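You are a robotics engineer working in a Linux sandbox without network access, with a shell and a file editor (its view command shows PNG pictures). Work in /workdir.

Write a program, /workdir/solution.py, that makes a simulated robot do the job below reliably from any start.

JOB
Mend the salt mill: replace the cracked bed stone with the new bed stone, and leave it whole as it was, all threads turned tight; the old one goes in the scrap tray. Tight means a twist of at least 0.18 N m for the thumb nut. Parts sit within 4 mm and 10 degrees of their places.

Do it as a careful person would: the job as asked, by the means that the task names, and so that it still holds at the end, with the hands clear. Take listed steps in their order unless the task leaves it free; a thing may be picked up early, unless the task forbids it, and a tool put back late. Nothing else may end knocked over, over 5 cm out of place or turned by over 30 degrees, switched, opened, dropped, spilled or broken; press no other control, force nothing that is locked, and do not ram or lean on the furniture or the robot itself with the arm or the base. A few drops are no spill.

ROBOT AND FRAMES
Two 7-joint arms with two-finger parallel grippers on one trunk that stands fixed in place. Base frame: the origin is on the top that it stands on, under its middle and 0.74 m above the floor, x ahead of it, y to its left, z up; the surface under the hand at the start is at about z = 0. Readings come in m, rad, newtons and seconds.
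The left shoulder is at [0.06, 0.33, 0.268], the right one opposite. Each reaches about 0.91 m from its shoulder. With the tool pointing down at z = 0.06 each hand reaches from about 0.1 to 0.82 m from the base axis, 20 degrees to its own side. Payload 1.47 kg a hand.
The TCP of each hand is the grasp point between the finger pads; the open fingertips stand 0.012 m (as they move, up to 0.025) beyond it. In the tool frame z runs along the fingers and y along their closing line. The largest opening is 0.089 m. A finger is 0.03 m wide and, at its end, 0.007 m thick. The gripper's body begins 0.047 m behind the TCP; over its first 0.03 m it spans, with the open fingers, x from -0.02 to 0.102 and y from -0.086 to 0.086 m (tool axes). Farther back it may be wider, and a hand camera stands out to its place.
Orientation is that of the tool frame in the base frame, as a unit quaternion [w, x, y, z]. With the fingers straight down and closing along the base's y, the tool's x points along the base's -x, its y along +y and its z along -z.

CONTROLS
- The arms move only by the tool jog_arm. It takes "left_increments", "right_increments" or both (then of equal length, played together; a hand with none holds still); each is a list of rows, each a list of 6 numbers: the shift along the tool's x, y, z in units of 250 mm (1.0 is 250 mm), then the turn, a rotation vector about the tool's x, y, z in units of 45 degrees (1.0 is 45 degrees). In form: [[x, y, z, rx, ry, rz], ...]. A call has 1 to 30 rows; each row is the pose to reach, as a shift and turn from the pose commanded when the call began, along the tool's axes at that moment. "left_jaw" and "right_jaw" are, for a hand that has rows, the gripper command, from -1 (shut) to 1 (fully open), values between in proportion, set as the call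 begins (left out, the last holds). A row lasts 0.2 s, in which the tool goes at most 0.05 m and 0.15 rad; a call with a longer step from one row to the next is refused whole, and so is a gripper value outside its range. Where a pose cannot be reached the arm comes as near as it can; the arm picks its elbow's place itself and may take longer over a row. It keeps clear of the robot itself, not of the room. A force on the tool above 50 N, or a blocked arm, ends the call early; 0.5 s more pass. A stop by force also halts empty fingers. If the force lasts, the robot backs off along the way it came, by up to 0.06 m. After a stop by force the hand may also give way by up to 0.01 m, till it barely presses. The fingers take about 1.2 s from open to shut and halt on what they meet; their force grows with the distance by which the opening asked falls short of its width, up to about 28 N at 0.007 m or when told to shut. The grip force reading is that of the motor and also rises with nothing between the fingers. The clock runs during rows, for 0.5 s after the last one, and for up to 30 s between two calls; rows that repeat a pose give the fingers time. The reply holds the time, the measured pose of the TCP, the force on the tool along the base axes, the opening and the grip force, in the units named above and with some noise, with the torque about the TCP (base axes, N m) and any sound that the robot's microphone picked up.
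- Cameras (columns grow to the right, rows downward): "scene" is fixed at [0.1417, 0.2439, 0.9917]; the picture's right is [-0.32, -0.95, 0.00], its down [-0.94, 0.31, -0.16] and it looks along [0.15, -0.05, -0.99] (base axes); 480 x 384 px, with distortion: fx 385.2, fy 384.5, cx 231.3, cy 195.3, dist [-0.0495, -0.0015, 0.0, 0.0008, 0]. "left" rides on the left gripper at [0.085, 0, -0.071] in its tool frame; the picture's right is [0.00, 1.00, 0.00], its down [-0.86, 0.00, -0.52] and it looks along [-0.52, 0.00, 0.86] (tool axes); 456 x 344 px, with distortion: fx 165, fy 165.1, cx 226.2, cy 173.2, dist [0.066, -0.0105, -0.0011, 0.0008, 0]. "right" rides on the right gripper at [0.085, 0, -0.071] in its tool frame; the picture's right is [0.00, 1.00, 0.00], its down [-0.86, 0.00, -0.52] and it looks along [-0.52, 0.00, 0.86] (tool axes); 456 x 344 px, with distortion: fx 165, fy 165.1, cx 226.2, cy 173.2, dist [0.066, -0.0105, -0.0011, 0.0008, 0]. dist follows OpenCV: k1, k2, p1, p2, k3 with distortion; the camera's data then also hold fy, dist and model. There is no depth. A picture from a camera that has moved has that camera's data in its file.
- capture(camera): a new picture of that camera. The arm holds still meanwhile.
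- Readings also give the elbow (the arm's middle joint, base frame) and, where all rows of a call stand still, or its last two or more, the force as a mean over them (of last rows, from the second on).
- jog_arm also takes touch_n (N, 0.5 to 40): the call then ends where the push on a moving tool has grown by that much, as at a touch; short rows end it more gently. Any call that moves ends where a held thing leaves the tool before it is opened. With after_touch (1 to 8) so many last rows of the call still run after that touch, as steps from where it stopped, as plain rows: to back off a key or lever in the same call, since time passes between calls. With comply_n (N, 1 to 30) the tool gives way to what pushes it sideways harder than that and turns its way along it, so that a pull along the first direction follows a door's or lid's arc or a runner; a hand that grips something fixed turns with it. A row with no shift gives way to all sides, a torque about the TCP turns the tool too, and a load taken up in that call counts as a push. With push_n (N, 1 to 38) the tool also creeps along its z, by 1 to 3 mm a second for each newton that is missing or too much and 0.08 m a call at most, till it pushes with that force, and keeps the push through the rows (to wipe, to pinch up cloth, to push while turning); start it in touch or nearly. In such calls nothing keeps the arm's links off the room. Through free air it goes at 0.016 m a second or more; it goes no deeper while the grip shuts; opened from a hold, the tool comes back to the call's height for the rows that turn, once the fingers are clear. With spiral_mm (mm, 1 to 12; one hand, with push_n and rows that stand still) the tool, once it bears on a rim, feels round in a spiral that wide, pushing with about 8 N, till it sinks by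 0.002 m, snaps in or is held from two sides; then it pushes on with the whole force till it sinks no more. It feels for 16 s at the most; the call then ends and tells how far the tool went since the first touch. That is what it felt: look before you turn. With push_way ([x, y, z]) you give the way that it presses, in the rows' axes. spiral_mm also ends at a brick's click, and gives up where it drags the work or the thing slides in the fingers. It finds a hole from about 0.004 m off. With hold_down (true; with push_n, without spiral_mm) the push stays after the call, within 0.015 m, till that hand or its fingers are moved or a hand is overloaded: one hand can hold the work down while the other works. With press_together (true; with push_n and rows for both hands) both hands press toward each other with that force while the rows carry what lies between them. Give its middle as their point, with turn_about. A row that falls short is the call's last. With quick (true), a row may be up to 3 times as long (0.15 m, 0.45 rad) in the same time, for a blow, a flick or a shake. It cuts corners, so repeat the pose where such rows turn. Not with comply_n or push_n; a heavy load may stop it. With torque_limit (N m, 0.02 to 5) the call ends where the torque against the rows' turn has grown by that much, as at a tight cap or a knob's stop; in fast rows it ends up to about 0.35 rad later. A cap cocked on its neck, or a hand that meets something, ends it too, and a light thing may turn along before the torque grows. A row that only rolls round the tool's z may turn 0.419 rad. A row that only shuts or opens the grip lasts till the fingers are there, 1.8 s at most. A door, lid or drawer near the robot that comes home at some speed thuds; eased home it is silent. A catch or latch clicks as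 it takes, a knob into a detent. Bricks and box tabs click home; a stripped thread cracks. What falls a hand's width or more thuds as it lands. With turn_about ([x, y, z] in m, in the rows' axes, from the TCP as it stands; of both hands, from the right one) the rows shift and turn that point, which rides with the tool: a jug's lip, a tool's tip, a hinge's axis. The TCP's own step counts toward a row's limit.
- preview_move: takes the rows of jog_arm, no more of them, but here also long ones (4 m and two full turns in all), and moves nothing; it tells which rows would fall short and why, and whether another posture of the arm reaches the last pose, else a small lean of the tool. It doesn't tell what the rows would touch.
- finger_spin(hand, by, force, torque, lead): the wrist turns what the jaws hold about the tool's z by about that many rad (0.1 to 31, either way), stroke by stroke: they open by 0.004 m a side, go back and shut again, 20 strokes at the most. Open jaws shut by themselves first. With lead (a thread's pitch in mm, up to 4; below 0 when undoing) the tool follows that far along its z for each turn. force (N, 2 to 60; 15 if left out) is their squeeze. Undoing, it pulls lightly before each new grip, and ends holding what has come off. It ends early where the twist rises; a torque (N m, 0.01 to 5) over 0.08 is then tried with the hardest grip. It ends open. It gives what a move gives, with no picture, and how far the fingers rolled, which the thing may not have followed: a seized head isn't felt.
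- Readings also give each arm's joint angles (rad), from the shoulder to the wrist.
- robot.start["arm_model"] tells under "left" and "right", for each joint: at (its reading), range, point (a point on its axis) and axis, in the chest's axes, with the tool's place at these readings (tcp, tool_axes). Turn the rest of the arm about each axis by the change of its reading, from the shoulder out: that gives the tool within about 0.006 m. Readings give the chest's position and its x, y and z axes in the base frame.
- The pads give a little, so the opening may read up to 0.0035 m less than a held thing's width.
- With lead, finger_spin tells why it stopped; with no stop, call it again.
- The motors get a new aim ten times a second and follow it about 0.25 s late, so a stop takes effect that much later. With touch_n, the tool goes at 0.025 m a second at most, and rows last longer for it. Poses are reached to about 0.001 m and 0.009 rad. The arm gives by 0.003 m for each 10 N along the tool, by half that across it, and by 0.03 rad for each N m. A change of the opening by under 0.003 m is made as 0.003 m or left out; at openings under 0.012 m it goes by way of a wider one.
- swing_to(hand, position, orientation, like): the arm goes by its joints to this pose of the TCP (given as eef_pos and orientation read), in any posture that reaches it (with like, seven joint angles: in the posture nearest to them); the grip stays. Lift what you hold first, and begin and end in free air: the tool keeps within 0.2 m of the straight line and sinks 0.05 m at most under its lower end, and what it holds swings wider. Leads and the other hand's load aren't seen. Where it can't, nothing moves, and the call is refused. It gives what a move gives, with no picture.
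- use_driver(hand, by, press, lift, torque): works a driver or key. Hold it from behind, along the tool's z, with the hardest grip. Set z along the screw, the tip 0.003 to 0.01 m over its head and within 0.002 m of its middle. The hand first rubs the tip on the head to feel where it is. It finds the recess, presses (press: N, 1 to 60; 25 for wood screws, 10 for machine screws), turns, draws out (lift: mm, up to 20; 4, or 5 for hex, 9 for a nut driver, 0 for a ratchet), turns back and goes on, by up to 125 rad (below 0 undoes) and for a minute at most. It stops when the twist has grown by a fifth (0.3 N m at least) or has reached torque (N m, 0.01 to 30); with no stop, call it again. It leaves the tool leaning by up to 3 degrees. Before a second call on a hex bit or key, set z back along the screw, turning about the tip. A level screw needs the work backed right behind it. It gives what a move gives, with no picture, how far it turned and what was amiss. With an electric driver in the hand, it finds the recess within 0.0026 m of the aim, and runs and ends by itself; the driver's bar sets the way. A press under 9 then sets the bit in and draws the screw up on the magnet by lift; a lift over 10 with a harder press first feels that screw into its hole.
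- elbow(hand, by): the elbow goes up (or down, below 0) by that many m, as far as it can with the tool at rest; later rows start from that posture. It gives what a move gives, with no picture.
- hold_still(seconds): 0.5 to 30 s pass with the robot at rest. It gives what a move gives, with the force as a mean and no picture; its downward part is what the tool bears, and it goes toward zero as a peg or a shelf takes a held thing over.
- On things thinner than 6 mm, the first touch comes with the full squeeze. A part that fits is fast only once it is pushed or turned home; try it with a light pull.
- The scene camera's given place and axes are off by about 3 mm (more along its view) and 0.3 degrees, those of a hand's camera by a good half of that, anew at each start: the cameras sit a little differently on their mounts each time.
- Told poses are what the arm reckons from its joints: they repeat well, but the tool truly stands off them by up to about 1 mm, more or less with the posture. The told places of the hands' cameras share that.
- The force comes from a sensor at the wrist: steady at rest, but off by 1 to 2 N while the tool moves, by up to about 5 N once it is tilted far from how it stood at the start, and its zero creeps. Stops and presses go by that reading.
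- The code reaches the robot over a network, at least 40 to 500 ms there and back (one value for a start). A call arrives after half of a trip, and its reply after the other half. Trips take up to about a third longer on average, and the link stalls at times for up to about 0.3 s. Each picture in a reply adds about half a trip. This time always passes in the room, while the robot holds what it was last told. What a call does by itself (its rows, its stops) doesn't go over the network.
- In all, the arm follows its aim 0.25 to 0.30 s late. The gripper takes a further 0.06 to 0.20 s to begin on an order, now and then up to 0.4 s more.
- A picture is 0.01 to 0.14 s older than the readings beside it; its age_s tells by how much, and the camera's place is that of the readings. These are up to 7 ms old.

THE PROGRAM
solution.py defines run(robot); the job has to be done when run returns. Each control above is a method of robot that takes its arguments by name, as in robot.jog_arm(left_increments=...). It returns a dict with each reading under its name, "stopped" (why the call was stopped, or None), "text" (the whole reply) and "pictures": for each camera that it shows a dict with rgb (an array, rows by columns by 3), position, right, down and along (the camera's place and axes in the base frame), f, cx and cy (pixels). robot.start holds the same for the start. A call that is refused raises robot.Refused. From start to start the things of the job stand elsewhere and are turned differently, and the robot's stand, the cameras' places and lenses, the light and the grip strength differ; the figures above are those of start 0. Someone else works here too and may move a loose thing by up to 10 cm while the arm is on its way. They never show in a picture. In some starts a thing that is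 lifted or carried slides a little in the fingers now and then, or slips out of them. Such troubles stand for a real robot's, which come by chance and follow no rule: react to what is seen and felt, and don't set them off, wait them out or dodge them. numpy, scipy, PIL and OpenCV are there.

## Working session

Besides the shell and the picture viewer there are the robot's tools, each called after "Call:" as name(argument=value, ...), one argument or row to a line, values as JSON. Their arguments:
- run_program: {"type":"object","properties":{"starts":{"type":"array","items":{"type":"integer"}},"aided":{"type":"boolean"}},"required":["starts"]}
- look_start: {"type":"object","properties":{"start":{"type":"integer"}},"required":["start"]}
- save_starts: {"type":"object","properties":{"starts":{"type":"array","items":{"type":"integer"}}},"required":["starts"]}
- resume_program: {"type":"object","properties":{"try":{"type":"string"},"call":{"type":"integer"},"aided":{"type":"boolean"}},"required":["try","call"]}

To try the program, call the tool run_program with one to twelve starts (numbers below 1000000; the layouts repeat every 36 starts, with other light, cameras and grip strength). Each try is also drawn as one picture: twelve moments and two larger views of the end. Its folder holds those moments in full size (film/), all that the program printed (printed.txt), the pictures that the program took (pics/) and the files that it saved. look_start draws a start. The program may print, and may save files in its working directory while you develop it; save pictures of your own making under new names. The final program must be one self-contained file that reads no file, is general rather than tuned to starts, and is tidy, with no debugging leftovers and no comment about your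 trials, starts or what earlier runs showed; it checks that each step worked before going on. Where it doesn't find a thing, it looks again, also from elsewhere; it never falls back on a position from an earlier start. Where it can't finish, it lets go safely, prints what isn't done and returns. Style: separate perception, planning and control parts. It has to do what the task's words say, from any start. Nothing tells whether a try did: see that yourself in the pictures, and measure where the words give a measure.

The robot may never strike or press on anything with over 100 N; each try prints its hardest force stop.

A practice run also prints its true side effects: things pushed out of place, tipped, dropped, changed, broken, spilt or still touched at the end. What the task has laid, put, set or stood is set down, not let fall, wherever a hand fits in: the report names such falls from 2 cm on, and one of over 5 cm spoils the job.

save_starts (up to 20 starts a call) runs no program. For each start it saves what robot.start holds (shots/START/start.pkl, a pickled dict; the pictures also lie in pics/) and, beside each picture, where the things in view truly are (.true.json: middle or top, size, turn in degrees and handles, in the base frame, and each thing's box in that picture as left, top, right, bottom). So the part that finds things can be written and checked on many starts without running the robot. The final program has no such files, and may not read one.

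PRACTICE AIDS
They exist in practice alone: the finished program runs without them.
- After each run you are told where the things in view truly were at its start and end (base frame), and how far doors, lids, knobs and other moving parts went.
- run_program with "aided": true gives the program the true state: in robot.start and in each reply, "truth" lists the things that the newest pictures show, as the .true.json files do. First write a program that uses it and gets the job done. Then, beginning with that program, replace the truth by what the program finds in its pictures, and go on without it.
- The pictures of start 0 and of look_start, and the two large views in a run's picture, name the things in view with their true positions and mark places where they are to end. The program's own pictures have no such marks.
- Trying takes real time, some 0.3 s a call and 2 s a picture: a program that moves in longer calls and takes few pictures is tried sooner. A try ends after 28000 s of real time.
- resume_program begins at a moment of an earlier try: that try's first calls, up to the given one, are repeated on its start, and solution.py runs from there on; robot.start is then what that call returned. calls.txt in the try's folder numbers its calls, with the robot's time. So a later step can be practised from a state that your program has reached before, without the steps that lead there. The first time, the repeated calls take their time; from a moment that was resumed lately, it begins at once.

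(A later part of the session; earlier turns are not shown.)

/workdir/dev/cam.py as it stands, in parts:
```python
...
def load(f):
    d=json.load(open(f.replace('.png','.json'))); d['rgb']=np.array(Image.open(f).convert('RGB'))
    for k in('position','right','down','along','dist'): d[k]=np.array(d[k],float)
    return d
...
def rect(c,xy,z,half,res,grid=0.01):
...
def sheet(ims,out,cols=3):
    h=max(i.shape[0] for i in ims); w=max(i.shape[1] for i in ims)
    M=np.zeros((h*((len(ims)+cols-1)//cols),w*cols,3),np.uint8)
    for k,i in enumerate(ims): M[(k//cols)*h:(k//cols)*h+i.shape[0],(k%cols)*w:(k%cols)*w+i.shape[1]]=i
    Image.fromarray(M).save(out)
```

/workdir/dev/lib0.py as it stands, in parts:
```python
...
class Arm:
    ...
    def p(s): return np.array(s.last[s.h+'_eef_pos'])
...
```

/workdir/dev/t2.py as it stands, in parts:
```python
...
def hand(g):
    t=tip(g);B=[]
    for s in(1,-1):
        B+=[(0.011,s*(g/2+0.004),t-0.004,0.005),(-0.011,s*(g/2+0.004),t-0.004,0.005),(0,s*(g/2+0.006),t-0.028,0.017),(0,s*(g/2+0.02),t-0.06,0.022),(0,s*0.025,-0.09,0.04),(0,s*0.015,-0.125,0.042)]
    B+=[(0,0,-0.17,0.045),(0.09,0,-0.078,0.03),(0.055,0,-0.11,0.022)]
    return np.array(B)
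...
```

View /workdir/dev/m0.png

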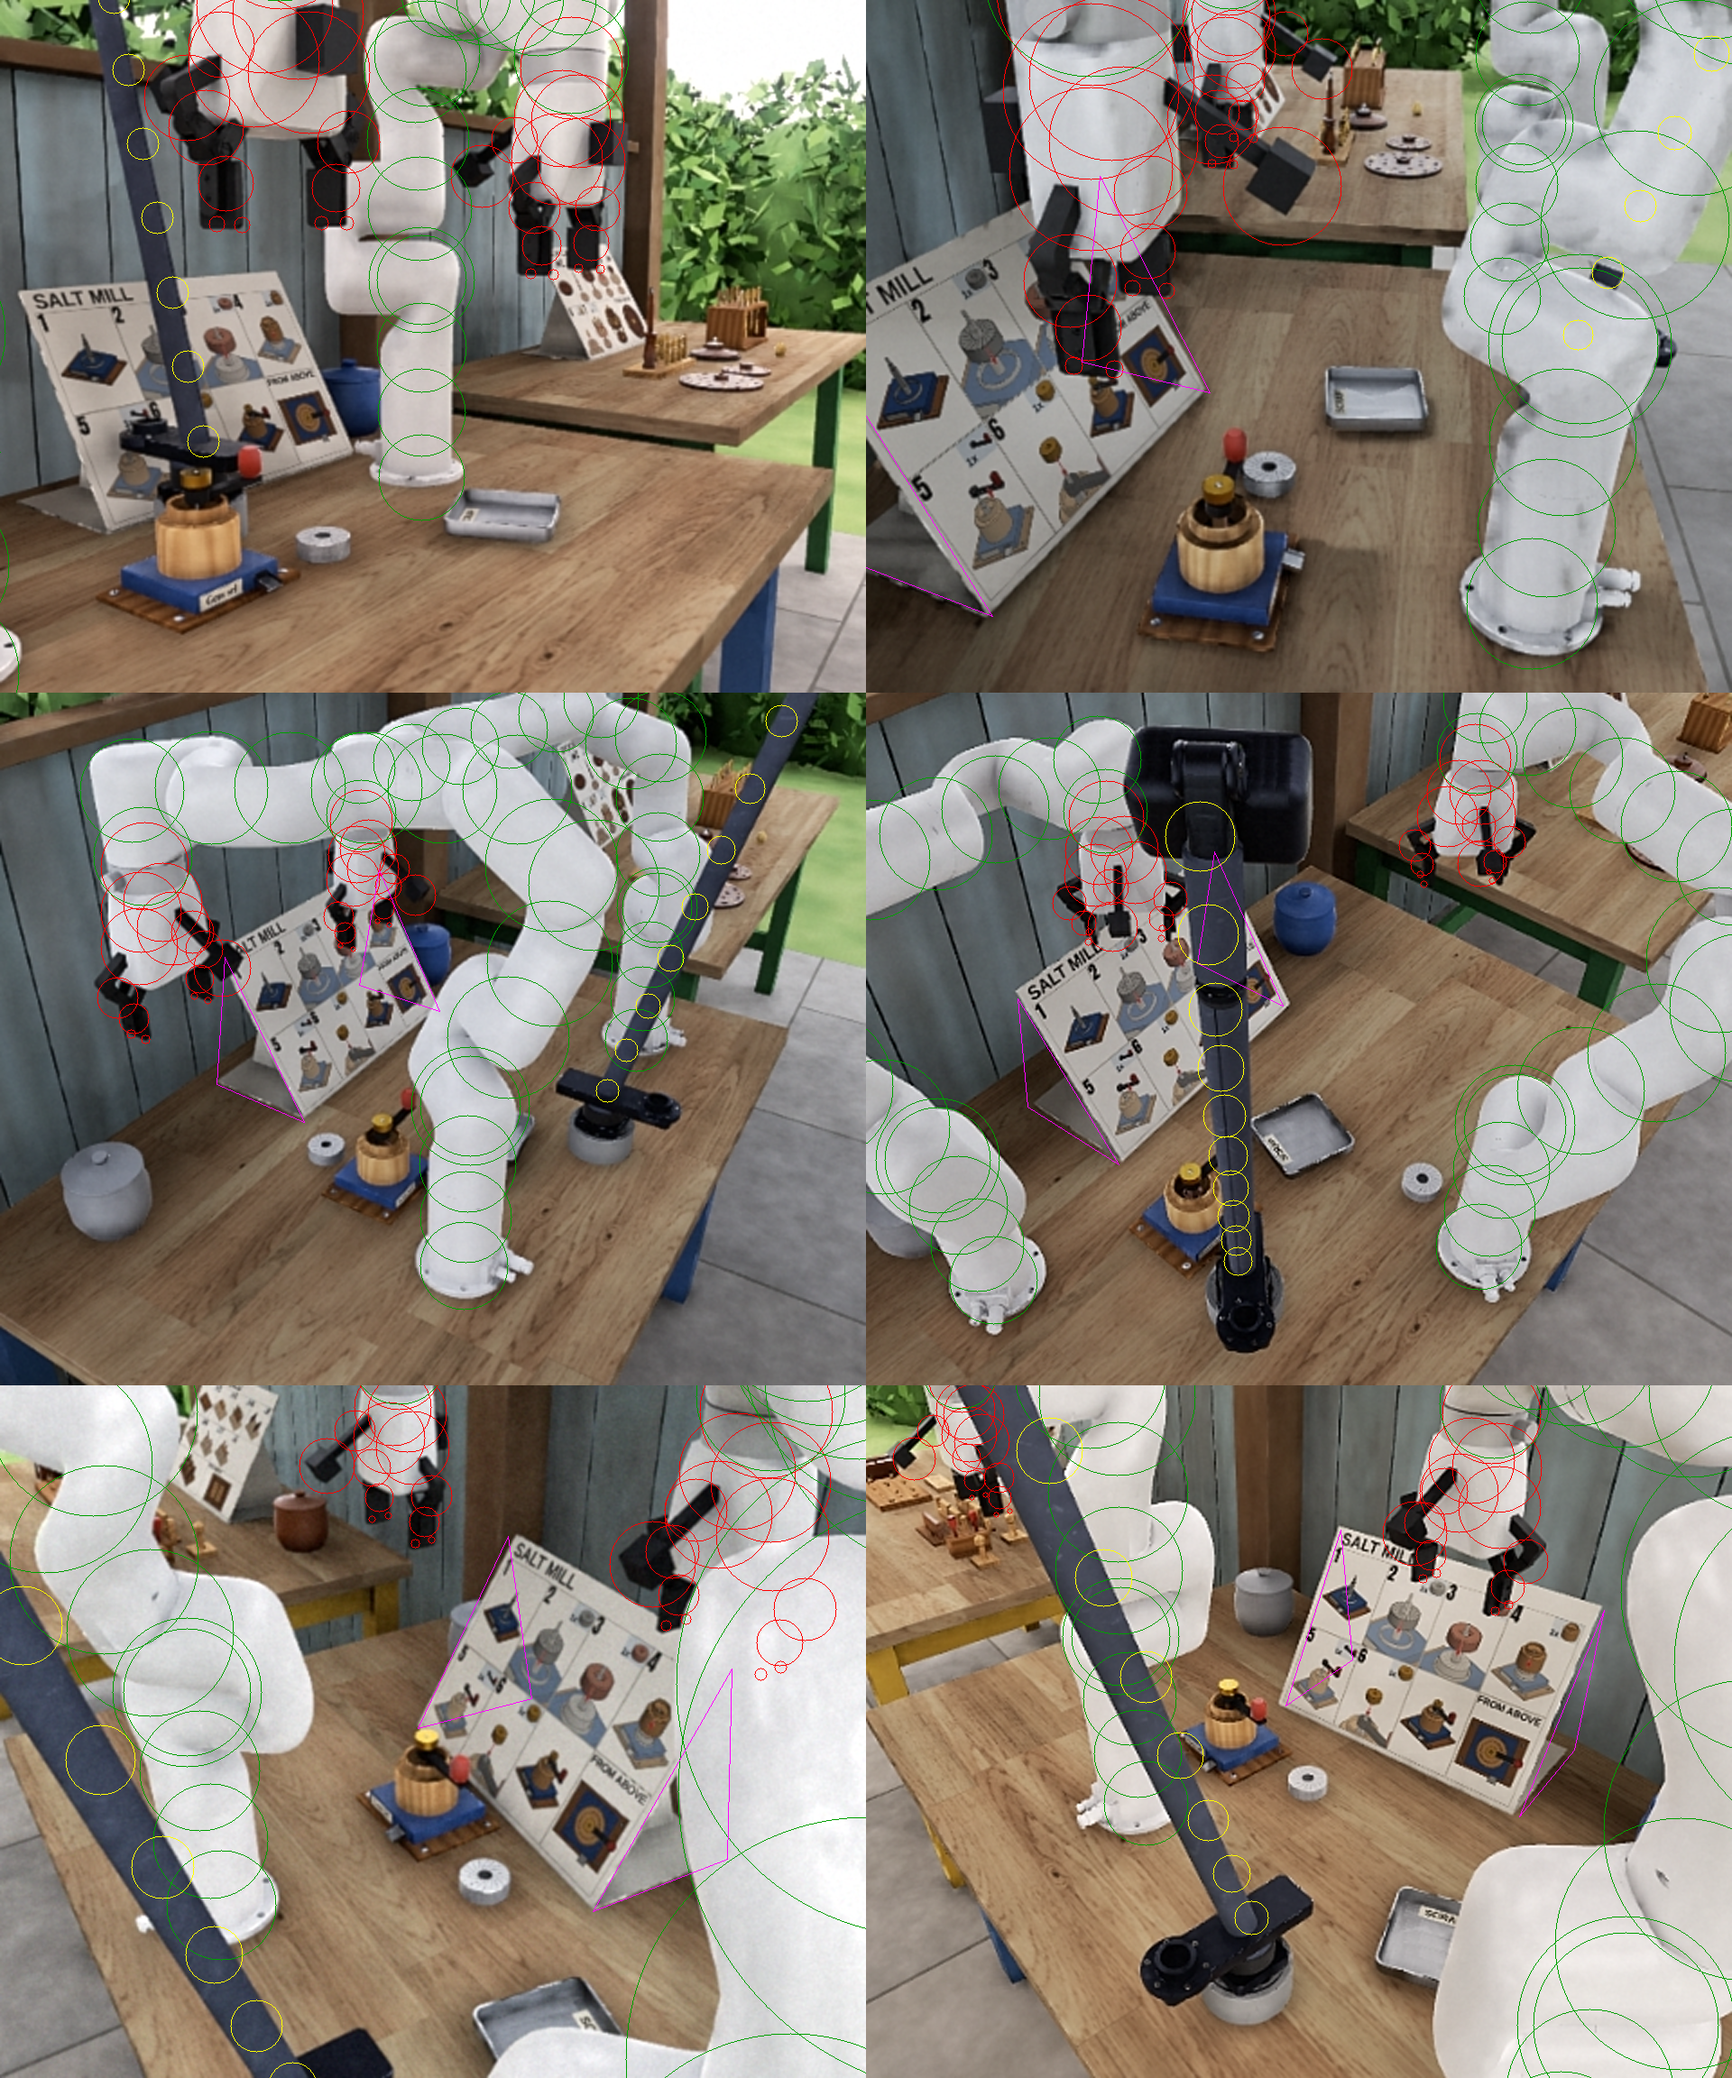

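```bash
mkdir -p /workdir/src && cd /workdir/src && cat > a_head.py <<'EOF'
"""Mend the salt mill: strip it, scrap the cracked bed stone, fit the new one and rebuild it.

Lengths are in metres and angles in radians, in the robot's base frame.
A *place* is (x, y, z, yaw): the middle of a thing's underside and its turn about the vertical.
A *pose* of a hand is (x, y, z, yaw, tilt): its TCP, the bearing that its camera looks along,
and how far it leans away from the camera's side.
"""
import re
from dataclasses import dataclass

import cv2
import numpy as np
from scipy.spatial.transform import Rotation

# =============================================================================================
# The things of the job, and geometry that all parts share
# =============================================================================================


@dataclass(frozen=True)
class Part:
    """A loose part of the mill, and how the fingers take it."""
    name: str
    radius: float        # of its round body
    height: float
    seat: float          # height of its underside on the mill
    width: float         # between the pads
    opening: float       # of the fingers on their way to it
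    grip_up: float       # TCP over its underside
    grip_ahead: float = 0.0
    tilt: float = 0.0    # bed stones lie too deep for an upright hand: its palm would meet the spindle
    fits: int = 0        # in how many turns it goes on the spindle; 0 for any


NUT = Part('thumb nut', 0.014, 0.016, 0.100, 0.0275, 0.046, 0.0270)
CRANK = Part('crank', 0.012, 0.012, 0.088, 0.014, 0.036, 0.0270, grip_ahead=0.031, fits=1)
HOPPER = Part('hopper', 0.0385, 0.061, 0.026, 0.077, 0.0888, 0.052)
RUNNER = Part('runner stone', 0.0275, 0.020, 0.046, 0.055, 0.072, 0.027, fits=4)
OLD_STONE = Part('cracked bed stone', 0.028, 0.020, 0.026, 0.056, 0.072, 0.0343, 0.005, np.radians(35))
NEW_STONE = Part('new bed stone', 0.028, 0.020, 0.026, 0.056, 0.072, 0.0343, 0.005, np.radians(35))

SPINDLE_TOP = 0.116
THREAD_LENGTH, PITCH = 0.006, 0.001
KNOB_REACH, KNOB_RADIUS, KNOB_TOP = 0.070, 0.011, 0.036     # from the underside of the crank's hub
BASE_HALF, BASE_TOP = 0.052, 0.026
PLATE_HALF = (0.075, 0.058)
TRAY_HALF, TRAY_RIM, TRAY_FLOOR = 0.060, 0.020, 0.004
LEAFLET_HALF, LEAFLET_HIGH, LEAFLET_LEAN, LEAFLET_DEEP = 0.21, 0.265, 0.134, 0.193
FULL_OPENING = 0.0888
CARRY_HEIGHT = 0.14       # of a carried part's underside: over everything but the leaflet


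def wrap(angle):
    return (angle + np.pi) % (2 * np.pi) - np.pi


def turn_z(angle):
    """Rotation matrices about the vertical."""
    c, s = np.cos(angle), np.sin(angle)
    o = np.zeros_like(c)
    return np.stack([c, -s, o, s, c, o, o, o, o + 1], -1).reshape(np.shape(c) + (3, 3))


def attitude(pose):
    """The tool's axes, as columns, for hand poses."""
    pose = np.asarray(pose, float)
    c, s = np.cos(pose[..., 4]), np.sin(pose[..., 4])
    o = np.zeros_like(c)
    lean = np.stack([-c, o, -s, o, o + 1, o, s, o, -c], -1).reshape(np.shape(c) + (3, 3))
    return turn_z(pose[..., 3]) @ lean


def at_height(pose, z):
    """A copy of poses or places with another z."""
    moved = np.array(pose, float)
    moved[..., 2] = z
    return moved


def fingertip(gap):
    """How far the fingertips stand beyond the TCP: the fingers swing on links."""
    return np.sqrt(0.055 ** 2 - (gap / 2 - 0.0089) ** 2) - 0.030


EOF
cat > c_plan.py <<'EOF'
# =============================================================================================
# Planning: where a hand can stand, and how it gets there without touching anything
# =============================================================================================


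class Chain:
    """One arm's kinematics, for many postures at once."""

    def __init__(self, model, chest):
        self.zero = np.array(model['at'])
        self.points = np.array(model['point']) + chest
        self.axes = np.array(model['axis']) / np.linalg.norm(model['axis'], axis=1, keepdims=True)
        self.tcp = np.array(model['tcp']) + chest
        self.tool = np.array(model['tool_axes']).T
        self.low, self.high = np.array(model['range']).T
        self.low[3], self.low[5] = 0.55, 0.15      # keeps off a straight elbow and a straight wrist
        self.foot = self.points[0, :2]

    def forward(self, q):
        """TCP, tool axes, and each joint's point and axis."""
        turn, shift = np.tile(np.eye(3), (len(q), 1, 1)), np.zeros((len(q), 3))
        points, axes = [], []
        for i in range(7):
            points.append(turn @ self.points[i] + shift)
            axes.append(turn @ self.axes[i])
            turn = turn @ Rotation.from_rotvec(np.outer(q[:, i] - self.zero[i], self.axes[i])).as_matrix()
            shift = points[-1] - turn @ self.points[i]
        return turn @ self.tcp + shift, turn @ self.tool, np.stack(points, 1), np.stack(axes, 1)

    def solve(self, q, poses, steps, keep_swivel=False):
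        """Least joint motion toward the poses, as the robot's own jog makes it. Also what is left."""
        q, wanted = np.array(q, float), attitude(poses)
        for _ in range(steps):
            tcp, tool, points, axes = self.forward(q)
            twist = Rotation.from_matrix(wanted @ tool.transpose(0, 2, 1)).as_rotvec()
            error = np.hstack([poses[:, :3] - tcp, 0.3 * twist])
            jacobian = np.concatenate([np.cross(axes, tcp[:, None] - points), 0.3 * axes], 2)
            if keep_swivel:
                jacobian[:, 2] = 0
            normal = jacobian.transpose(0, 2, 1) @ jacobian + 1e-5 * np.eye(6)
            step = (jacobian @ np.linalg.solve(normal, error[..., None]))[..., 0]
            q += step * np.minimum(1, 0.5 / (np.abs(step).max(1, keepdims=True) + 1e-9))
        return q, np.linalg.norm(error, axis=1)

    def track(self, q, paths):
        """The postures along paths (N, steps, 5); NaN from where a path is lost."""
        postures, lost = [], np.zeros(len(paths), bool)
        q = np.broadcast_to(q, (len(paths), 7))
        for poses in paths.transpose(1, 0, 2):
            q, left = self.solve(q, poses, 3)
            lost |= left > 0.004
            postures.append(np.where(lost[:, None], np.nan, q))
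        return np.stack(postures, 1)

    def postures(self, poses):
        """Elbow-up postures (swivels, N, 7) that reach the poses; NaN where there is none."""
        offset = poses[:, :2] - self.foot
        seed = np.tile([0.0, 0.0, 0.0, 2.2, 0.0, 1.0, 0.0], (len(poses), 1))
        seed[:, 0] = np.arctan2(offset[:, 1], offset[:, 0]) * self.axes[0, 2]
        found = [self.solve(seed, poses, 20, keep_swivel=True)]
        for way in (0.45, -0.45):
            q = found[0][0]
            for _ in range(3):
                found.append(self.solve(q + way * np.eye(7)[2], poses, 6, keep_swivel=True))
                q = found[-1][0]
        q = np.array([np.where(left[:, None] < 0.002, q, np.nan) for q, left in found])
        q[..., 6] = wrap(q[..., 6])
        return q

    def balls(self, q, hand):
        """Balls (x, y, z, radius) that cover the arm from its upper link on; the hand's come last."""
        tcp, tool, points, axes = self.forward(q)
        shoulder, upper, elbow, wrist, flange = (points[:, i] for i in (0, 2, 3, 5, 6))
        forearm = axes[:, 4] * np.sign(np.sum(axes[:, 4] * (wrist - elbow), 1, keepdims=True))
        links = [((shoulder + upper) / 2, 0.075), (elbow, 0.08)]
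        links += [(wrist - back * forearm, 0.06) for back in (0.27, 0.18, 0.09, 0.0)]
        links += [(flange - back * tool[:, :, 2], 0.05) for back in (0.097, 0.03)]
        centres = np.concatenate([np.stack([centre for centre, _ in links], 1),
                                  tcp[:, None] + hand[:, :3] @ tool.transpose(0, 2, 1)], 1)
        radii = np.r_[[radius for _, radius in links], hand[:, 3]]
        return np.concatenate([centres, np.broadcast_to(radii[:, None], centres.shape[:2] + (1,))], 2)


def hand_balls(gap, held=None):
    """Balls that cover a hand, and the part in it, in the tool's frame."""
    tip, half = fingertip(gap), gap / 2
    balls = [(0, 0, -0.17, 0.045), (0.088, 0, -0.075, 0.022), (0.055, 0, -0.1, 0.02), (-0.04, 0, -0.12, 0.025)]
    for side in (1, -1):
        balls += [(x, side * (half + 0.004), tip - 0.004, 0.005) for x in (0.011, -0.011)]
        balls += [(0, side * (half + 0.006), tip - 0.028, 0.017), (0, side * (half + 0.02), tip - 0.06, 0.022),
                  (0, side * 0.025, -0.09, 0.04), (0, side * 0.015, -0.125, 0.042)]
    if held:
        centre = np.array([-held.grip_ahead, 0, held.radius - held.grip_up])
        balls.append((*centre @ attitude([0, 0, 0, 0, held.tilt]), held.radius))
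    if held is CRANK:
        balls.append((CRANK.grip_ahead - KNOB_REACH, 0, 0.008, 0.018))
    return np.array(balls)


def solid(place, top, ahead=0.0, half=(0.0, 0.0), radius=0.0):
    """An upright box with rounded corners, or a post, that stands on the table."""
    x, y, _, yaw = place
    return x + ahead * np.cos(yaw), y + ahead * np.sin(yaw), yaw, *half, radius, top


def distance_to(solids, balls):
    """The gaps (..., balls, solids) between balls and solids."""
    x, y, yaw, long, wide, radius, top = np.array(solids, np.float32).T
    bx, by, bz, size = np.moveaxis(balls.astype(np.float32), -1, 0)[..., None]
    along = np.abs((bx - x) * np.cos(yaw) + (by - y) * np.sin(yaw)) - long
    across = np.abs((by - y) * np.cos(yaw) - (bx - x) * np.sin(yaw)) - wide
    flat = np.hypot(np.maximum(along, 0), np.maximum(across, 0)) - radius
    return np.hypot(np.maximum(flat, 0), np.maximum(bz - top, 0)) - size


class Room:
    """What is known to stand about, and where."""

    def __init__(self, feet):
        self.feet = feet
        self.mill = self.tray = self.leaflet = None
        self.places = {}           # of the parts that are not in a hand
        self.resting_arm = np.array([[0.0, 0.0, -1.0, 0.0]])

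    def is_mounted(self, part):
        return part in self.places and np.linalg.norm(self.places[part][:2] - self.mill[:2]) < 0.012

    def is_scrapped(self, part):
        if part not in self.places:
            return False
        offset = (self.places[part] - self.tray)[:3] @ turn_z(self.tray[3])
        return np.abs(offset[:2]).max() < TRAY_HALF - part.radius + 0.002

    def solids(self, ignore=()):
        """All solids but those of the things named; 'mill' takes in the parts that are on it."""
        origin = np.zeros(4)
        solids = [solid(origin, 0.07, radius=0.05), solid(origin, 0.115, -0.02, (0.09, 0.026))]
        solids += [solid(origin, z + 0.06, -0.25 * (z - 0.11), radius=0.025) for z in np.arange(0.14, 0.9, 0.1)]
        if self.mill is not None and 'mill' not in ignore:
            solids += [solid(self.mill, 0.032, half=PLATE_HALF), solid(self.mill, SPINDLE_TOP, radius=0.008)]
        if self.tray is not None and 'tray' not in ignore:
            solids.append(solid(self.tray, TRAY_RIM, half=(TRAY_HALF, TRAY_HALF)))
        if self.leaflet is not None:
            solids += self.leaflet_and_wall()
        for part, place in self.places.items():
            if part not in ignore and not ('mill' in ignore and self.is_mounted(part)):
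                solids.append(solid(place, place[2] + part.height, radius=part.radius))
                if part is CRANK:
                    solids += [solid(place, place[2] + part.height, KNOB_REACH / 2, (KNOB_REACH / 2, 0.007)),
                               solid(place, place[2] + KNOB_TOP, KNOB_REACH, radius=KNOB_RADIUS)]
        return solids

    def leaflet_and_wall(self):
        """The leaflet as a stair. The wall runs square to the mill, somewhere behind the leaflet."""
        steps = 16
        solids = []
        for k in range(steps):
            front = LEAFLET_LEAN * k / steps
            solids.append(solid(self.leaflet, LEAFLET_HIGH * (k + 1) / steps, (front + LEAFLET_DEEP) / 2,
                                ((LEAFLET_DEEP - front) / 2, LEAFLET_HALF)))
        square = self.leaflet[3] if self.mill is None else self.mill[3]
        askew = wrap(4 * (self.leaflet[3] - square)) / 4
        behind = LEAFLET_DEEP * np.cos(askew) + LEAFLET_HALF * abs(np.sin(askew))
        return solids + [solid(self.leaflet - [0, 0, 0, askew], 2.0, behind + 1.0, (1.0, 3.0))]

    def clearance(self, balls, ignore=()):
        """The least gap between an arm's balls (..., balls, 4) and anything else, the robot's own feet too."""
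        gap = distance_to(self.solids(ignore), balls).min((-1, -2))
        columns = [solid((*foot, 0, 0), 0.32, radius=0.055) for foot in self.feet]
        gap = np.minimum(gap, distance_to(columns, balls[..., 6:, :]).min((-1, -2)))
        apart = np.linalg.norm(balls[..., None, :3] - self.resting_arm[:, :3], axis=-1)
        return np.minimum(gap, (apart - balls[..., None, 3] - self.resting_arm[:, 3] - 0.02).min((-1, -2)))


def grasp_poses(part, place, yaws=None, offset=None):
    """Hand poses that hold a part at a place. offset: the part from the TCP, along the hand's bearing."""
    if yaws is None:
        yaws = [place[3]] if part is CRANK else place[3] + np.arange(24) * np.pi / 12
    if offset is None:
        offset = [-part.grip_ahead, 0.0, -part.grip_up]
    yaws = np.array(yaws, float)
    return np.column_stack([place[:3] - turn_z(yaws) @ offset, yaws, np.full(len(yaws), part.tilt)])


@dataclass
class Way:
    """A way to a pose over a target: jogged along a path, with a swing to a posture if one is given."""
    cost: float
    target: np.ndarray
    path: np.ndarray
    posture: np.ndarray = None


class Planner:
    """Chooses poses, postures and paths for one arm."""
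    LEAST_GAP, EASY_GAP = 0.008, 0.045
    SWING_COST = 2.5

    def __init__(self, chain, room):
        self.chain, self.room = chain, room

    def strain(self, q, hand, ignore=()):
        """0 for postures (..., 7) with room to spare, more near things or joint limits, inf where barred."""
        flat = q.reshape(-1, 7)
        margin = np.minimum(flat - self.chain.low, self.chain.high - flat) - [0.05, 0.05, 0.05, 0.02, 0.05, 0.05, 0.1]
        fit = margin.min(1) > 0
        strain = np.full(len(flat), np.inf)
        if fit.any():
            gap = self.room.clearance(self.chain.balls(flat[fit], hand), ignore)
            tight = 3 * np.maximum(0, 1 - gap / self.EASY_GAP) + 1.5 * np.maximum(0, 1 - margin[fit].min(1) / 0.2)
            strain[fit] = np.where(gap > self.LEAST_GAP, tight, np.inf)
        return strain.reshape(q.shape[:-1])

    def stances(self, targets, hover, hand, ignore=()):
        """For each target, the cost and posture of the best stance that can also rise to the hover height."""
        q = self.chain.postures(targets)
        cost = self.strain(q, hand, ignore) + 0.6 * np.abs(np.nan_to_num(q[..., 2]))
        swivel, which = np.nonzero(np.isfinite(cost))
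        if len(which):
            rise = np.linspace(targets[which], at_height(targets[which], hover), 3, axis=1)[:, 1:]
            cost[swivel, which] += 0.3 * self.strain(self.chain.track(q[swivel, which], rise), hand, ignore).max(1)
        return cost.min(0), q[cost.argmin(0), np.arange(len(targets))]

    def spin_range(self, q, poses, hand):
        """How far the hand can turn about the vertical from each posture: (N, 2), clockwise first."""
        step, count = 0.25, 25
        reach = []
        for way in (-step, step):
            paths = poses[:, None] + np.outer(np.arange(1, count + 1) * way, np.eye(5)[3])
            free = self.strain(self.chain.track(q, paths), hand, ['mill']) < 2.6
            reach.append(way * np.cumprod(free, 1).sum(1))
        return np.stack(reach, 1)

    def ways(self, q, pose, targets, hover, hand, ignore=(), extra_cost=0.0):
        """Ways from the present posture to the hover height over any of the targets, the best first."""
        cost, postures = self.stances(targets, hover, hand, ignore)
        extra_cost = np.broadcast_to(extra_cost, cost.shape)
        rank = cost + extra_cost + 0.2 * np.abs(np.nan_to_num(postures[:, 6]) - q[6])
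        best = [i for i in np.argsort(rank)[:6] if np.isfinite(rank[i])]
        if not best:
            return []
        ways = self.jogged_ways(q, pose, targets[best], hover, hand, ignore, extra_cost[best])
        for i in best[:3]:
            ways += self.swung_ways(q, pose, targets[i], postures[i], hover, hand, rank[i])
        return sorted(ways, key=lambda way: way.cost)

    def jogged_ways(self, q, pose, targets, hover, hand, ignore, extra_cost):
        paths, extra = [], []
        for target, more in zip(targets, extra_cost):
            turn = wrap(target[3] - pose[3])
            for turn in (turn, turn - np.copysign(2 * np.pi, turn)):
                end = np.r_[target[:3], pose[3] + turn, target[4]]
                for level in sorted({max(z, hover, min(pose[2], hover + 0.05)) for z in (0.0, 0.26, 0.36)}):
                    for curved in (False, True):
                        paths.append(self.path(pose, end, level, hover, curved))
                        extra.append(more)
        paths = np.array(paths)
        postures = self.chain.track(q, paths)
        on_way = self.strain(postures[:, 2:-2], hand).max(1)
        at_end = self.strain(postures[:, -2:], hand, ignore).max(1)
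        steps = np.abs(np.diff(paths, axis=1))
        seconds = np.maximum(np.linalg.norm(steps[..., :3], axis=2) / 0.22, steps[..., 3:].max(2) / 0.7).sum(1)
        cost = at_end + 0.4 * on_way + 0.12 * seconds + 0.4 * np.abs(np.nan_to_num(postures[:, -1, 2])) + extra
        return [Way(cost[i], paths[i, -1], paths[i, 1:-2]) for i in np.argsort(cost)[:8] if np.isfinite(cost[i])]

    def path(self, start, end, level, hover, curved):
        """Up to a level, across (straight, or in an arc about the arm's foot), down to hover, down to the end."""
        across = np.linspace(at_height(start, level), at_height(end, level), 13)
        if curved:
            first, last = (complex(*(pose[:2] - self.chain.foot)) for pose in (start, end))
            arc = first * (last / first) ** np.linspace(0, 1, len(across))
            across[:, :2] = self.chain.foot + np.column_stack([arc.real, arc.imag])
        over = at_height(end, hover)
        return np.vstack([start, (start + across[0]) / 2, across, (across[-1] + over) / 2, over, (over + end) / 2, end])

    def swung_ways(self, q, pose, target, posture, hover, hand, cost):
        """A change of posture, made high up because the tool's path is then the robot's own."""
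        for level in (0.38, 0.30, 0.22):
            level = max(level, hover)
            first, last = at_height(pose, max(level, pose[2])), at_height(target, level)
            legs = np.stack([np.linspace(pose, first, 5), np.linspace(target, last, 5)])
            rise, descent = self.chain.track(np.stack([q, posture]), legs)
            swing = np.linspace(rise[-1], descent[-1], 15)
            strain = self.strain(np.vstack([swing, descent[3:]]), hand).max()
            if np.isfinite(strain):
                path = np.stack([first, last, at_height(target, hover)])
                return [Way(cost + 0.4 * strain + self.SWING_COST, target, path, descent[-1])]
        return []

    def rest_poses(self, other_foot):
        """Poses to wait in, and what each costs for being near the other arm's work."""
        bearing, radius, turn = (grid.ravel() for grid in np.meshgrid(
            np.radians(np.arange(-120, 121, 20)), (0.24, 0.32), np.arange(4) * np.pi / 2))
        xy = self.chain.foot + radius[:, None] * np.column_stack([np.cos(bearing), np.sin(bearing)])
        work = np.array([other_foot, self.room.mill[:2], self.room.tray[:2]]
                        + [place[:2] for place in self.room.places.values()])
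        near = np.linalg.norm(xy[:, None] - work, axis=2).min(1)
        poses = np.column_stack([xy, np.full(len(xy), 0.42), bearing + turn, np.zeros(len(xy))])
        return poses, 25 * np.maximum(0, 0.5 - near)

    def spots(self, part, bare, other_foot=None):
        """Points of bare table where a part can wait without being in the way, the nearest to the mill first.

        bare: points (N, 3) with the radius of bare table round each.
        """
        size = 0.05 if part is CRANK else part.radius
        xy = bare[bare[:, 2] > size + 0.03, :2]
        for foot in (self.chain.foot, self.chain.foot if other_foot is None else other_foot):
            reach = np.linalg.norm(xy - foot, axis=1)
            xy = xy[(reach > 0.25) & (reach < 0.58)]
        probes = np.column_stack([xy, np.zeros(len(xy)), np.full(len(xy), size)])
        gap = distance_to(self.room.solids([part]), probes).min(1)
        cost = np.linalg.norm(xy - self.room.mill[:2], axis=1) + 5 * np.maximum(0, 0.075 - gap)
        chosen = []
        for i in np.argsort(cost):
            if gap[i] > 0.035 and len(chosen) < 8 and all(np.linalg.norm(xy[i] - xy[k]) > 0.04 for k in chosen):
                chosen.append(i)
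        return xy[chosen], 8 * cost[chosen]


EOF
cd /workdir; cat > dev/plan_test.py <<'EOF'
import sys,glob,json,pickle,time
exec(open('/workdir/src/a_head.py').read()+open('/workdir/src/c_plan.py').read())
np.set_printoptions(precision=2,suppress=True,linewidth=200)
def T(s):
    d={}
    for f in glob.glob(f'shots/{s}/pics/*.true.json'):
        for t in json.load(open(f))['things']: d[t['name']]=t
    return d
def pl(t,z=0): return np.array([*t['centre'][:2],z,np.radians(t['yaw'])])
def setup(s):
    d=pickle.load(open(f'shots/{s}/start.pkl','rb')); t=T(s)
    ch={h:Chain(d['arm_model'][h],np.array(d['chest position'])) for h in('left','right')}
    room=Room([c.foot for c in ch.values()])
    room.mill=pl(t['thumb nut']); room.tray=pl(t['scrap tray'])
    if 'leaflet' in t:
        L=pl(t['leaflet']); L[3]+=np.pi/2; L[:2]-=0.0965*np.array([np.cos(L[3]),np.sin(L[3])]); room.leaflet=L
    else: room.leaflet=np.array([-0.07,0.03,0,np.pi])
    for p in(NUT,CRANK,HOPPER,RUNNER,OLD_STONE): room.places[p]=at_height(room.mill,p.seat)
    room.places[NEW_STONE]=pl(t['new bed stone'])
    return d,ch,room
if __name__=='__main__':
  for s in range(36):
    d,ch,room=setup(s); t0=time.time()
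    for h in ch:
        P=Planner(ch[h],room); out=[]
        for p in(NUT,CRANK,HOPPER,RUNNER,OLD_STONE):
            g=grasp_poses(p,room.places[p]); c,q=P.stances(g,CARRY_HEIGHT+p.grip_up,hand_balls(p.opening),['mill'])
            out.append(f'{c.min():4.1f}/{np.isfinite(c).sum():2d}')
            if p is NUT:
                ok=np.isfinite(c); sp=np.diff(P.spin_range(q[ok],g[ok],hand_balls(0.036))).max() if ok.any() else 0
        pls=dict(room.places); room.places={NEW_STONE:pls[NEW_STONE]}
        c,q=P.stances(grasp_poses(OLD_STONE,at_height(room.tray,0.004)),0.174,hand_balls(0.072),['tray']); out.append(f'tray {c.min():4.1f}/{np.isfinite(c).sum():2d}')
        c,q=P.stances(grasp_poses(NEW_STONE,room.places[NEW_STONE]),0.174,hand_balls(0.072),[NEW_STONE]); out.append(f'new {c.min():4.1f}/{np.isfinite(c).sum():2d}')
        room.places=pls
        print(s,h[0],room.mill[:2],f'spin {sp:5.2f}',*out,round(time.time()-t0,1))
EOF
python3 dev/plan_test.py
```

```text
0 l [0.42 0.22] spin  6.25  0.0/24  0.0/ 1  0.0/23  0.0/23  0.0/23 tray  0.0/20 new  0.0/15 0.2
0 r [0.42 0.22] spin  6.25  0.0/24  0.0/ 1  0.0/24  0.0/24  0.0/14 tray  0.9/22 new  0.0/17 0.5
1 l [ 0.11 -0.1 ] spin  5.75  0.0/22  1.3/ 1  0.0/20  0.0/22  0.0/10 tray  0.0/16 new  1.6/ 7 0.2
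1 r [ 0.11 -0.1 ] spin  6.75  0.2/24  1.6/ 1  0.8/20  0.9/22  0.0/ 6 tray  0.0/12 new  2.0/ 8 0.5
2 l [0.34 0.35] spin  6.50  0.0/24  0.0/ 1  0.0/24  0.0/24  0.0/20 tray  0.0/22 new  0.0/21 0.2
2 r [0.34 0.35] spin  0.00  inf/ 0  inf/ 0  inf/ 0  inf/ 0  0.0/10 tray  0.0/20 new  0.0/18 0.4
3 l [0.24 0.25] spin  6.75  0.9/24  0.9/ 1  1.9/24  2.0/24  0.0/13 tray  0.0/21 new  0.1/14 0.2
3 r [0.24 0.25] spin  6.25  0.0/24  0.0/ 1  0.0/24  0.0/24  0.0/12 tray  0.0/20 new  0.0/17 0.5
4 l [0.24 0.35] spin  6.75  1.2/24  1.6/ 1  inf/ 0  inf/ 0  0.0/14 tray  0.0/22 new  0.2/17 0.2
4 r [0.24 0.35] spin  6.00  0.3/24  0.0/ 1  1.2/11  0.3/24  0.0/ 8 tray  0.0/19 new  0.3/15 0.4
5 l [0.34 0.25] spin  6.50  0.0/24  0.0/ 1  0.0/24  0.0/24  0.0/21 tray  0.0/22 new  0.0/19 0.2
5 r [0.34 0.25] spin  6.25  0.0/24  0.0/ 1  0.0/24  0.0/24  0.0/15 tray  0.0/20 new  0.0/21 0.5
6 l [0.34 0.25] spin  6.50  0.0/24  0.0/ 1  0.0/24  0.0/24  0.0/21 tray  0.0/16 new  0.0/11 0.2
6 r [0.34 0.25] spin  6.25  0.0/24  0.0/ 1  0.0/24  0.0/24  0.0/15 tray  0.0/20 new  0.0/11 0.5
7 l [0.29 0.25] spin  6.75  0.0/24  0.0/ 1  0.6/24  0.6/24  0.0/17 tray  0.0/22 new  0.0/16 0.2
7 r [0.29 0.25] spin  6.25  0.0/24  0.0/ 1  0.0/24  0.0/24  0.0/13 tray  0.0/20 new  0.0/17 0.5
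8 l [0.42 0.22] spin  6.25  0.0/24  0.0/ 1  0.0/23  0.0/23  0.0/23 tray  0.0/21 new  0.7/12 0.2
8 r [0.42 0.22] spin  6.25  0.0/24  0.0/ 1  0.0/24  0.0/24  0.0/14 tray  0.4/20 new  0.0/17 0.5
9 l [0.34 0.35] spin  6.50  0.0/24  0.0/ 1  0.0/24  0.0/24  0.0/18 tray  0.0/20 new  0.5/17 0.3
9 r [0.34 0.35] spin  0.00  inf/ 0  inf/ 0  inf/ 0  inf/ 0  0.0/10 tray  0.0/20 new  1.1/14 0.4
10 l [0.42 0.22] spin  6.25  0.0/24  0.0/ 1  0.0/23  0.0/23  0.0/23 tray  0.0/20 new  0.3/18 0.2
10 r [0.42 0.22] spin  6.25  0.0/24  0.0/ 1  0.0/24  0.0/24  0.0/14 tray  0.0/21 new  0.0/19 0.5
11 l [0.13 0.06] spin  6.50  0.0/24  0.0/ 1  0.0/18  0.0/18  0.0/ 9 tray  0.0/21 new  1.1/ 8 0.2
11 r [0.13 0.06] spin  6.00  0.0/24  0.0/ 1  0.0/16  0.0/16  0.0/13 tray  0.0/22 new  2.1/10 0.5Traceback (most recent call last):
  File "/workdir/dev/plan_test.py", line 23, in <module>
    d,ch,room=setup(s); t0=time.time()
              ~~~~~^^^
  File "/workdir/dev/plan_test.py", line 14, in setup
    room.mill=pl(t['thumb nut']); room.tray=pl(t['scrap tray'])
                                               ~^^^^^^^^^^^^^^
KeyError: 'scrap tray'
```

```bash
cd /workdir; sed -i "s/room.tray=pl(t\['scrap tray'\])/room.tray=pl(t['scrap tray']) if 'scrap tray' in t else np.array([0.25,-0.2,0,0])/" dev/plan_test.py; python3 dev/plan_test.py | tail -48
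```

```text
12 l [0.24 0.25] spin  6.75  0.9/24  0.9/ 1  1.9/24  2.0/24  0.0/13 tray  0.0/16 new  0.2/12 0.2
12 r [0.24 0.25] spin  6.25  0.0/24  0.0/ 1  0.0/24  0.0/24  0.0/12 tray  0.0/17 new  0.0/17 0.4
13 l [0.29 0.3 ] spin  6.75  0.3/24  0.3/ 1  0.9/24  1.0/24  0.0/13 tray  0.0/18 new  1.4/ 6 0.2
13 r [0.29 0.3 ] spin  6.25  0.0/24  0.0/ 1  0.0/24  0.0/24  0.0/10 tray  0.0/19 new  1.5/ 6 0.5
14 l [0.34 0.25] spin  6.50  0.0/24  0.0/ 1  0.0/24  0.0/24  0.1/19 tray  0.0/19 new  0.5/21 0.2
14 r [0.34 0.25] spin  6.25  0.0/24  0.0/ 1  0.0/24  0.0/24  0.0/14 tray  0.0/21 new  0.4/21 0.5
15 l [0.34 0.3 ] spin  6.50  0.0/24  0.0/ 1  0.0/24  0.0/24  0.0/20 tray  0.0/22 new  0.7/ 6 0.3
15 r [0.34 0.3 ] spin  6.00  0.0/24  0.0/ 1  0.0/24  0.0/24  0.0/12 tray  0.0/21 new  0.5/ 7 0.5
16 l [0.19 0.  ] spin  6.00  0.0/24  0.3/ 1  0.0/24  0.0/24  0.0/19 tray  0.0/16 new  2.4/ 5 0.2
16 r [0.19 0.  ] spin  6.00  0.0/24  0.0/ 1  0.0/24  0.0/24  0.0/19 tray  0.1/12 new  2.7/ 3 0.5
17 l [0.29 0.25] spin  6.75  0.0/24  0.0/ 1  0.6/24  0.6/24  0.0/15 tray  0.0/18 new  0.0/19 0.2
17 r [0.29 0.25] spin  6.25  0.0/24  0.0/ 1  0.0/24  0.0/24  0.0/12 tray  0.0/22 new  0.0/19 0.5
18 l [0.34 0.3 ] spin  6.50  0.0/24  0.0/ 1  0.0/24  0.0/24  0.0/20 tray  0.0/20 new  0.0/20 0.2
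18 r [0.34 0.3 ] spin  6.00  0.0/24  0.0/ 1  0.0/24  0.0/24  0.0/12 tray  0.0/21 new  0.0/16 0.5
19 l [0.34 0.25] spin  6.50  0.0/24  0.0/ 1  0.0/24  0.0/24  0.0/21 tray  0.0/22 new  0.0/20 0.3
19 r [0.34 0.25] spin  6.25  0.0/24  0.0/ 1  0.0/24  0.0/24  0.0/15 tray  0.0/19 new  0.0/22 0.5
20 l [0.42 0.22] spin  6.25  0.0/24  0.0/ 1  0.0/23  0.0/23  0.0/23 tray  0.1/12 new  0.2/18 0.2
20 r [0.42 0.22] spin  6.25  0.0/24  0.0/ 1  0.0/24  0.0/24  0.0/14 tray  0.0/19 new  0.0/18 0.5
21 l [0.34 0.25] spin  6.50  0.0/24  0.0/ 1  0.0/24  0.0/24  0.0/21 tray  0.0/15 new  0.0/22 0.2
21 r [0.34 0.25] spin  6.25  0.0/24  0.0/ 1  0.0/24  0.0/24  0.0/15 tray  0.0/20 new  0.0/23 0.5
22 l [0.34 0.25] spin  6.50  0.0/24  0.0/ 1  0.0/24  0.0/24  0.0/21 tray  0.0/18 new  0.2/12 0.2
22 r [0.34 0.25] spin  6.25  0.0/24  0.0/ 1  0.0/24  0.0/24  0.0/15 tray  0.0/22 new  0.0/18 0.5
23 l [0.13 0.06] spin  6.50  0.0/24  0.0/ 1  0.0/18  0.0/18  0.0/ 9 tray  0.0/19 new  0.2/21 0.2
23 r [0.13 0.06] spin  6.00  0.0/24  0.0/ 1  0.0/16  0.0/16  0.0/13 tray  0.0/19 new  0.9/21 0.5
24 l [0.34 0.35] spin  6.50  0.0/24  0.0/ 1  0.0/24  0.0/24  0.0/20 tray  0.0/21 new  2.7/ 4 0.2
24 r [0.34 0.35] spin  0.00  inf/ 0  inf/ 0  inf/ 0  inf/ 0  0.0/10 tray  0.0/20 new  1.5/ 8 0.4
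25 l [0.34 0.35] spin  6.50  0.0/24  0.0/ 1  0.0/24  0.0/24  0.4/18 tray  0.0/21 new  0.0/21 0.3
25 r [0.34 0.35] spin  0.00  inf/ 0  inf/ 0  inf/ 0  inf/ 0  0.0/10 tray  0.0/20 new  0.0/16 0.4
26 l [0.24 0.35] spin  6.75  1.2/24  1.6/ 1  inf/ 0  inf/ 0  0.0/14 tray  0.0/21 new  0.0/18 0.2
26 r [0.24 0.35] spin  6.00  0.3/24  0.0/ 1  1.2/12  0.3/24  0.0/ 8 tray  0.0/20 new  0.1/20 0.5
27 l [0.13 0.06] spin  6.50  0.0/24  0.0/ 1  0.0/18  0.0/18  0.0/ 9 tray  0.0/11 new  0.0/22 0.2
27 r [0.13 0.06] spin  6.00  0.0/24  0.0/ 1  0.0/16  0.0/16  0.0/13 tray  0.0/21 new  0.0/21 0.5
28 l [0.13 0.06] spin  6.50  0.0/24  0.0/ 1  0.0/18  0.0/18  0.0/ 9 tray  0.0/19 new  0.0/15 0.2
28 r [0.13 0.06] spin  6.00  0.0/24  0.0/ 1  0.0/16  0.0/16  0.0/13 tray  0.0/21 new  0.3/12 0.5
29 l [0.24 0.25] spin  6.75  0.9/24  0.9/ 1  1.9/24  2.0/24  0.0/13 tray  0.0/13 new  2.0/ 6 0.2
29 r [0.24 0.25] spin  6.25  0.0/24  0.0/ 1  0.0/24  0.0/24  0.0/12 tray  0.0/16 new  2.1/ 2 0.5
30 l [0.34 0.3 ] spin  6.50  0.0/24  0.0/ 1  0.0/24  0.0/24  0.0/20 tray  0.0/16 new  1.6/11 0.2
30 r [0.34 0.3 ] spin  6.00  0.0/24  0.0/ 1  0.0/24  0.0/24  0.0/12 tray  0.0/18 new  0.9/10 0.5
31 l [ 0.11 -0.1 ] spin  5.75  0.0/22  1.3/ 1  0.0/20  0.0/22  0.0/10 tray  0.0/19 new  3.6/ 1 0.2
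31 r [ 0.11 -0.1 ] spin  6.75  0.2/24  1.6/ 1  0.8/20  0.9/22  0.0/ 6 tray  0.0/22 new  1.4/ 4 0.5
32 l [0.24 0.25] spin  6.75  0.9/24  0.9/ 1  1.9/24  2.0/24  0.0/13 tray  0.0/21 new  0.5/19 0.2
32 r [0.24 0.25] spin  6.25  0.0/24  0.0/ 1  0.0/24  0.0/24  0.0/12 tray  0.0/19 new  0.5/21 0.5
33 l [0.34 0.35] spin  6.50  0.0/24  0.0/ 1  0.0/24  0.0/24  0.0/20 tray  0.0/21 new  0.5/17 0.3
33 r [0.34 0.35] spin  0.00  inf/ 0  inf/ 0  inf/ 0  inf/ 0  0.0/10 tray  0.0/20 new  0.9/13 0.4
34 l [0.42 0.22] spin  6.25  0.0/24  0.0/ 1  0.0/23  0.0/23  0.0/23 tray  0.0/13 new  0.0/20 0.2
34 r [0.42 0.22] spin  6.25  0.0/24  0.0/ 1  0.0/24  0.0/24  0.0/14 tray  0.0/11 new  0.0/20 0.5
35 l [0.42 0.22] spin  6.25  0.0/24  0.0/ 1  0.0/23  0.0/23  0.0/23 tray  0.0/21 new  2.7/ 1 0.3
35 r [0.42 0.22] spin  6.25  0.0/24  0.0/ 1  0.0/24  0.0/24  0.0/14 tray  0.0/21 new  2.5/ 1 0.5
```

```bash
cd /workdir && python3 - <<'EOF'
s=open('src/c_plan.py').read()
s=s.replace("""        links = [((shoulder + upper) / 2, 0.075), (elbow, 0.08)]
""","""        links = [(shoulder - 0.06 * axes[:, 1], 0.06), (0.7 * shoulder + 0.3 * upper - 0.05 * axes[:, 1], 0.06),
                 (0.35 * shoulder + 0.65 * upper, 0.065), (elbow, 0.08)]
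""")
s=s.replace("balls[..., 6:, :]","balls[..., 8:, :]")
s=s.replace("""            solids += [solid(self.mill, 0.032, half=PLATE_HALF), solid(self.mill, SPINDLE_TOP, radius=0.008)]
""","""            solids += [solid(self.mill, 0.008, half=PLATE_HALF), solid(self.mill, 0.03, half=(BASE_HALF, BASE_HALF)),
                       solid(self.mill - [0, 0, 0, np.pi / 2], 0.02, BASE_HALF, (0.022, 0.04)),
                       solid(self.mill, SPINDLE_TOP, radius=0.008)]
""")
s=s.replace("((LEAFLET_DEEP - front) / 2, LEAFLET_HALF)))","((LEAFLET_DEEP - front) / 2, LEAFLET_HALF), 0.004))")
s=s.replace("LEAST_GAP, EASY_GAP = 0.008, 0.045","LEAST_GAP, EASY_GAP = 0.004, 0.045")
a=s.index("    def rest_poses"); b=s.index("    def spots")
s=s[:a]+'''    def ways_to_rest(self, q, pose, other_foot):
        """Ways to postures that leave the work, and the other arm's reach to it, free."""
        bearing, radius, turn = (grid.ravel() for grid in np.meshgrid(
            np.radians(np.arange(-160, 161, 20)), (0.24, 0.32), (np.pi / 2, np.pi, -np.pi / 2)))
        xy = self.chain.foot + radius[:, None] * np.column_stack([np.cos(bearing), np.sin(bearing)])
        poses = np.column_stack([xy, np.full(len(xy), 0.40), bearing + turn, np.zeros(len(xy))])
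        postures = self.chain.postures(poses)
        hand = hand_balls(FULL_OPENING)
        cost = self.strain(postures, hand)
        swivel, which = np.nonzero(np.isfinite(cost))
        postures, poses, cost = postures[swivel, which], poses[which], cost[swivel, which]
        work = [self.room.mill, self.room.tray, *self.room.places.values(), (*other_foot, 0, 0)]
        gaps = distance_to([solid(place, 0.6) for place in work], self.chain.balls(postures, hand))
        cost += 20 * np.maximum(0, 0.45 - gaps[:, 8:].min((1, 2))) + 30 * np.maximum(0, 0.2 - gaps[:, :8, 0].min(1))
        cost += 0.3 * np.abs(postures[:, 2]) + 0.2 * np.abs(postures - q).max(1)
        ways = []
        for i in np.argsort(cost)[:12]:
            ways += self.swung_ways(q, pose, poses[i], postures[i], poses[i, 2], hand, cost[i])
        return sorted(ways, key=lambda way: way.cost)

'''+s[b:]
open('src/c_plan.py','w').write(s)
EOF
cat > dev/t.py <<'EOF'
import sys; sys.path.insert(0,'dev')
from cam import *
ims=[]
for f in ('013_start33/pics/174_left','013_start33/pics/180_left','012_start33/pics/154_left'):
    c=load(f'runs/{f}.png')
    for z in (0.006,0.026): ims.append(rect(c,(0.34,0.35),z,0.1,0.00035,0.01))
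sheet(ims[::2]+ims[1::2],'dev/m0.png',3)
EOF
python3 dev/t.py
```

```text
(no output)
```

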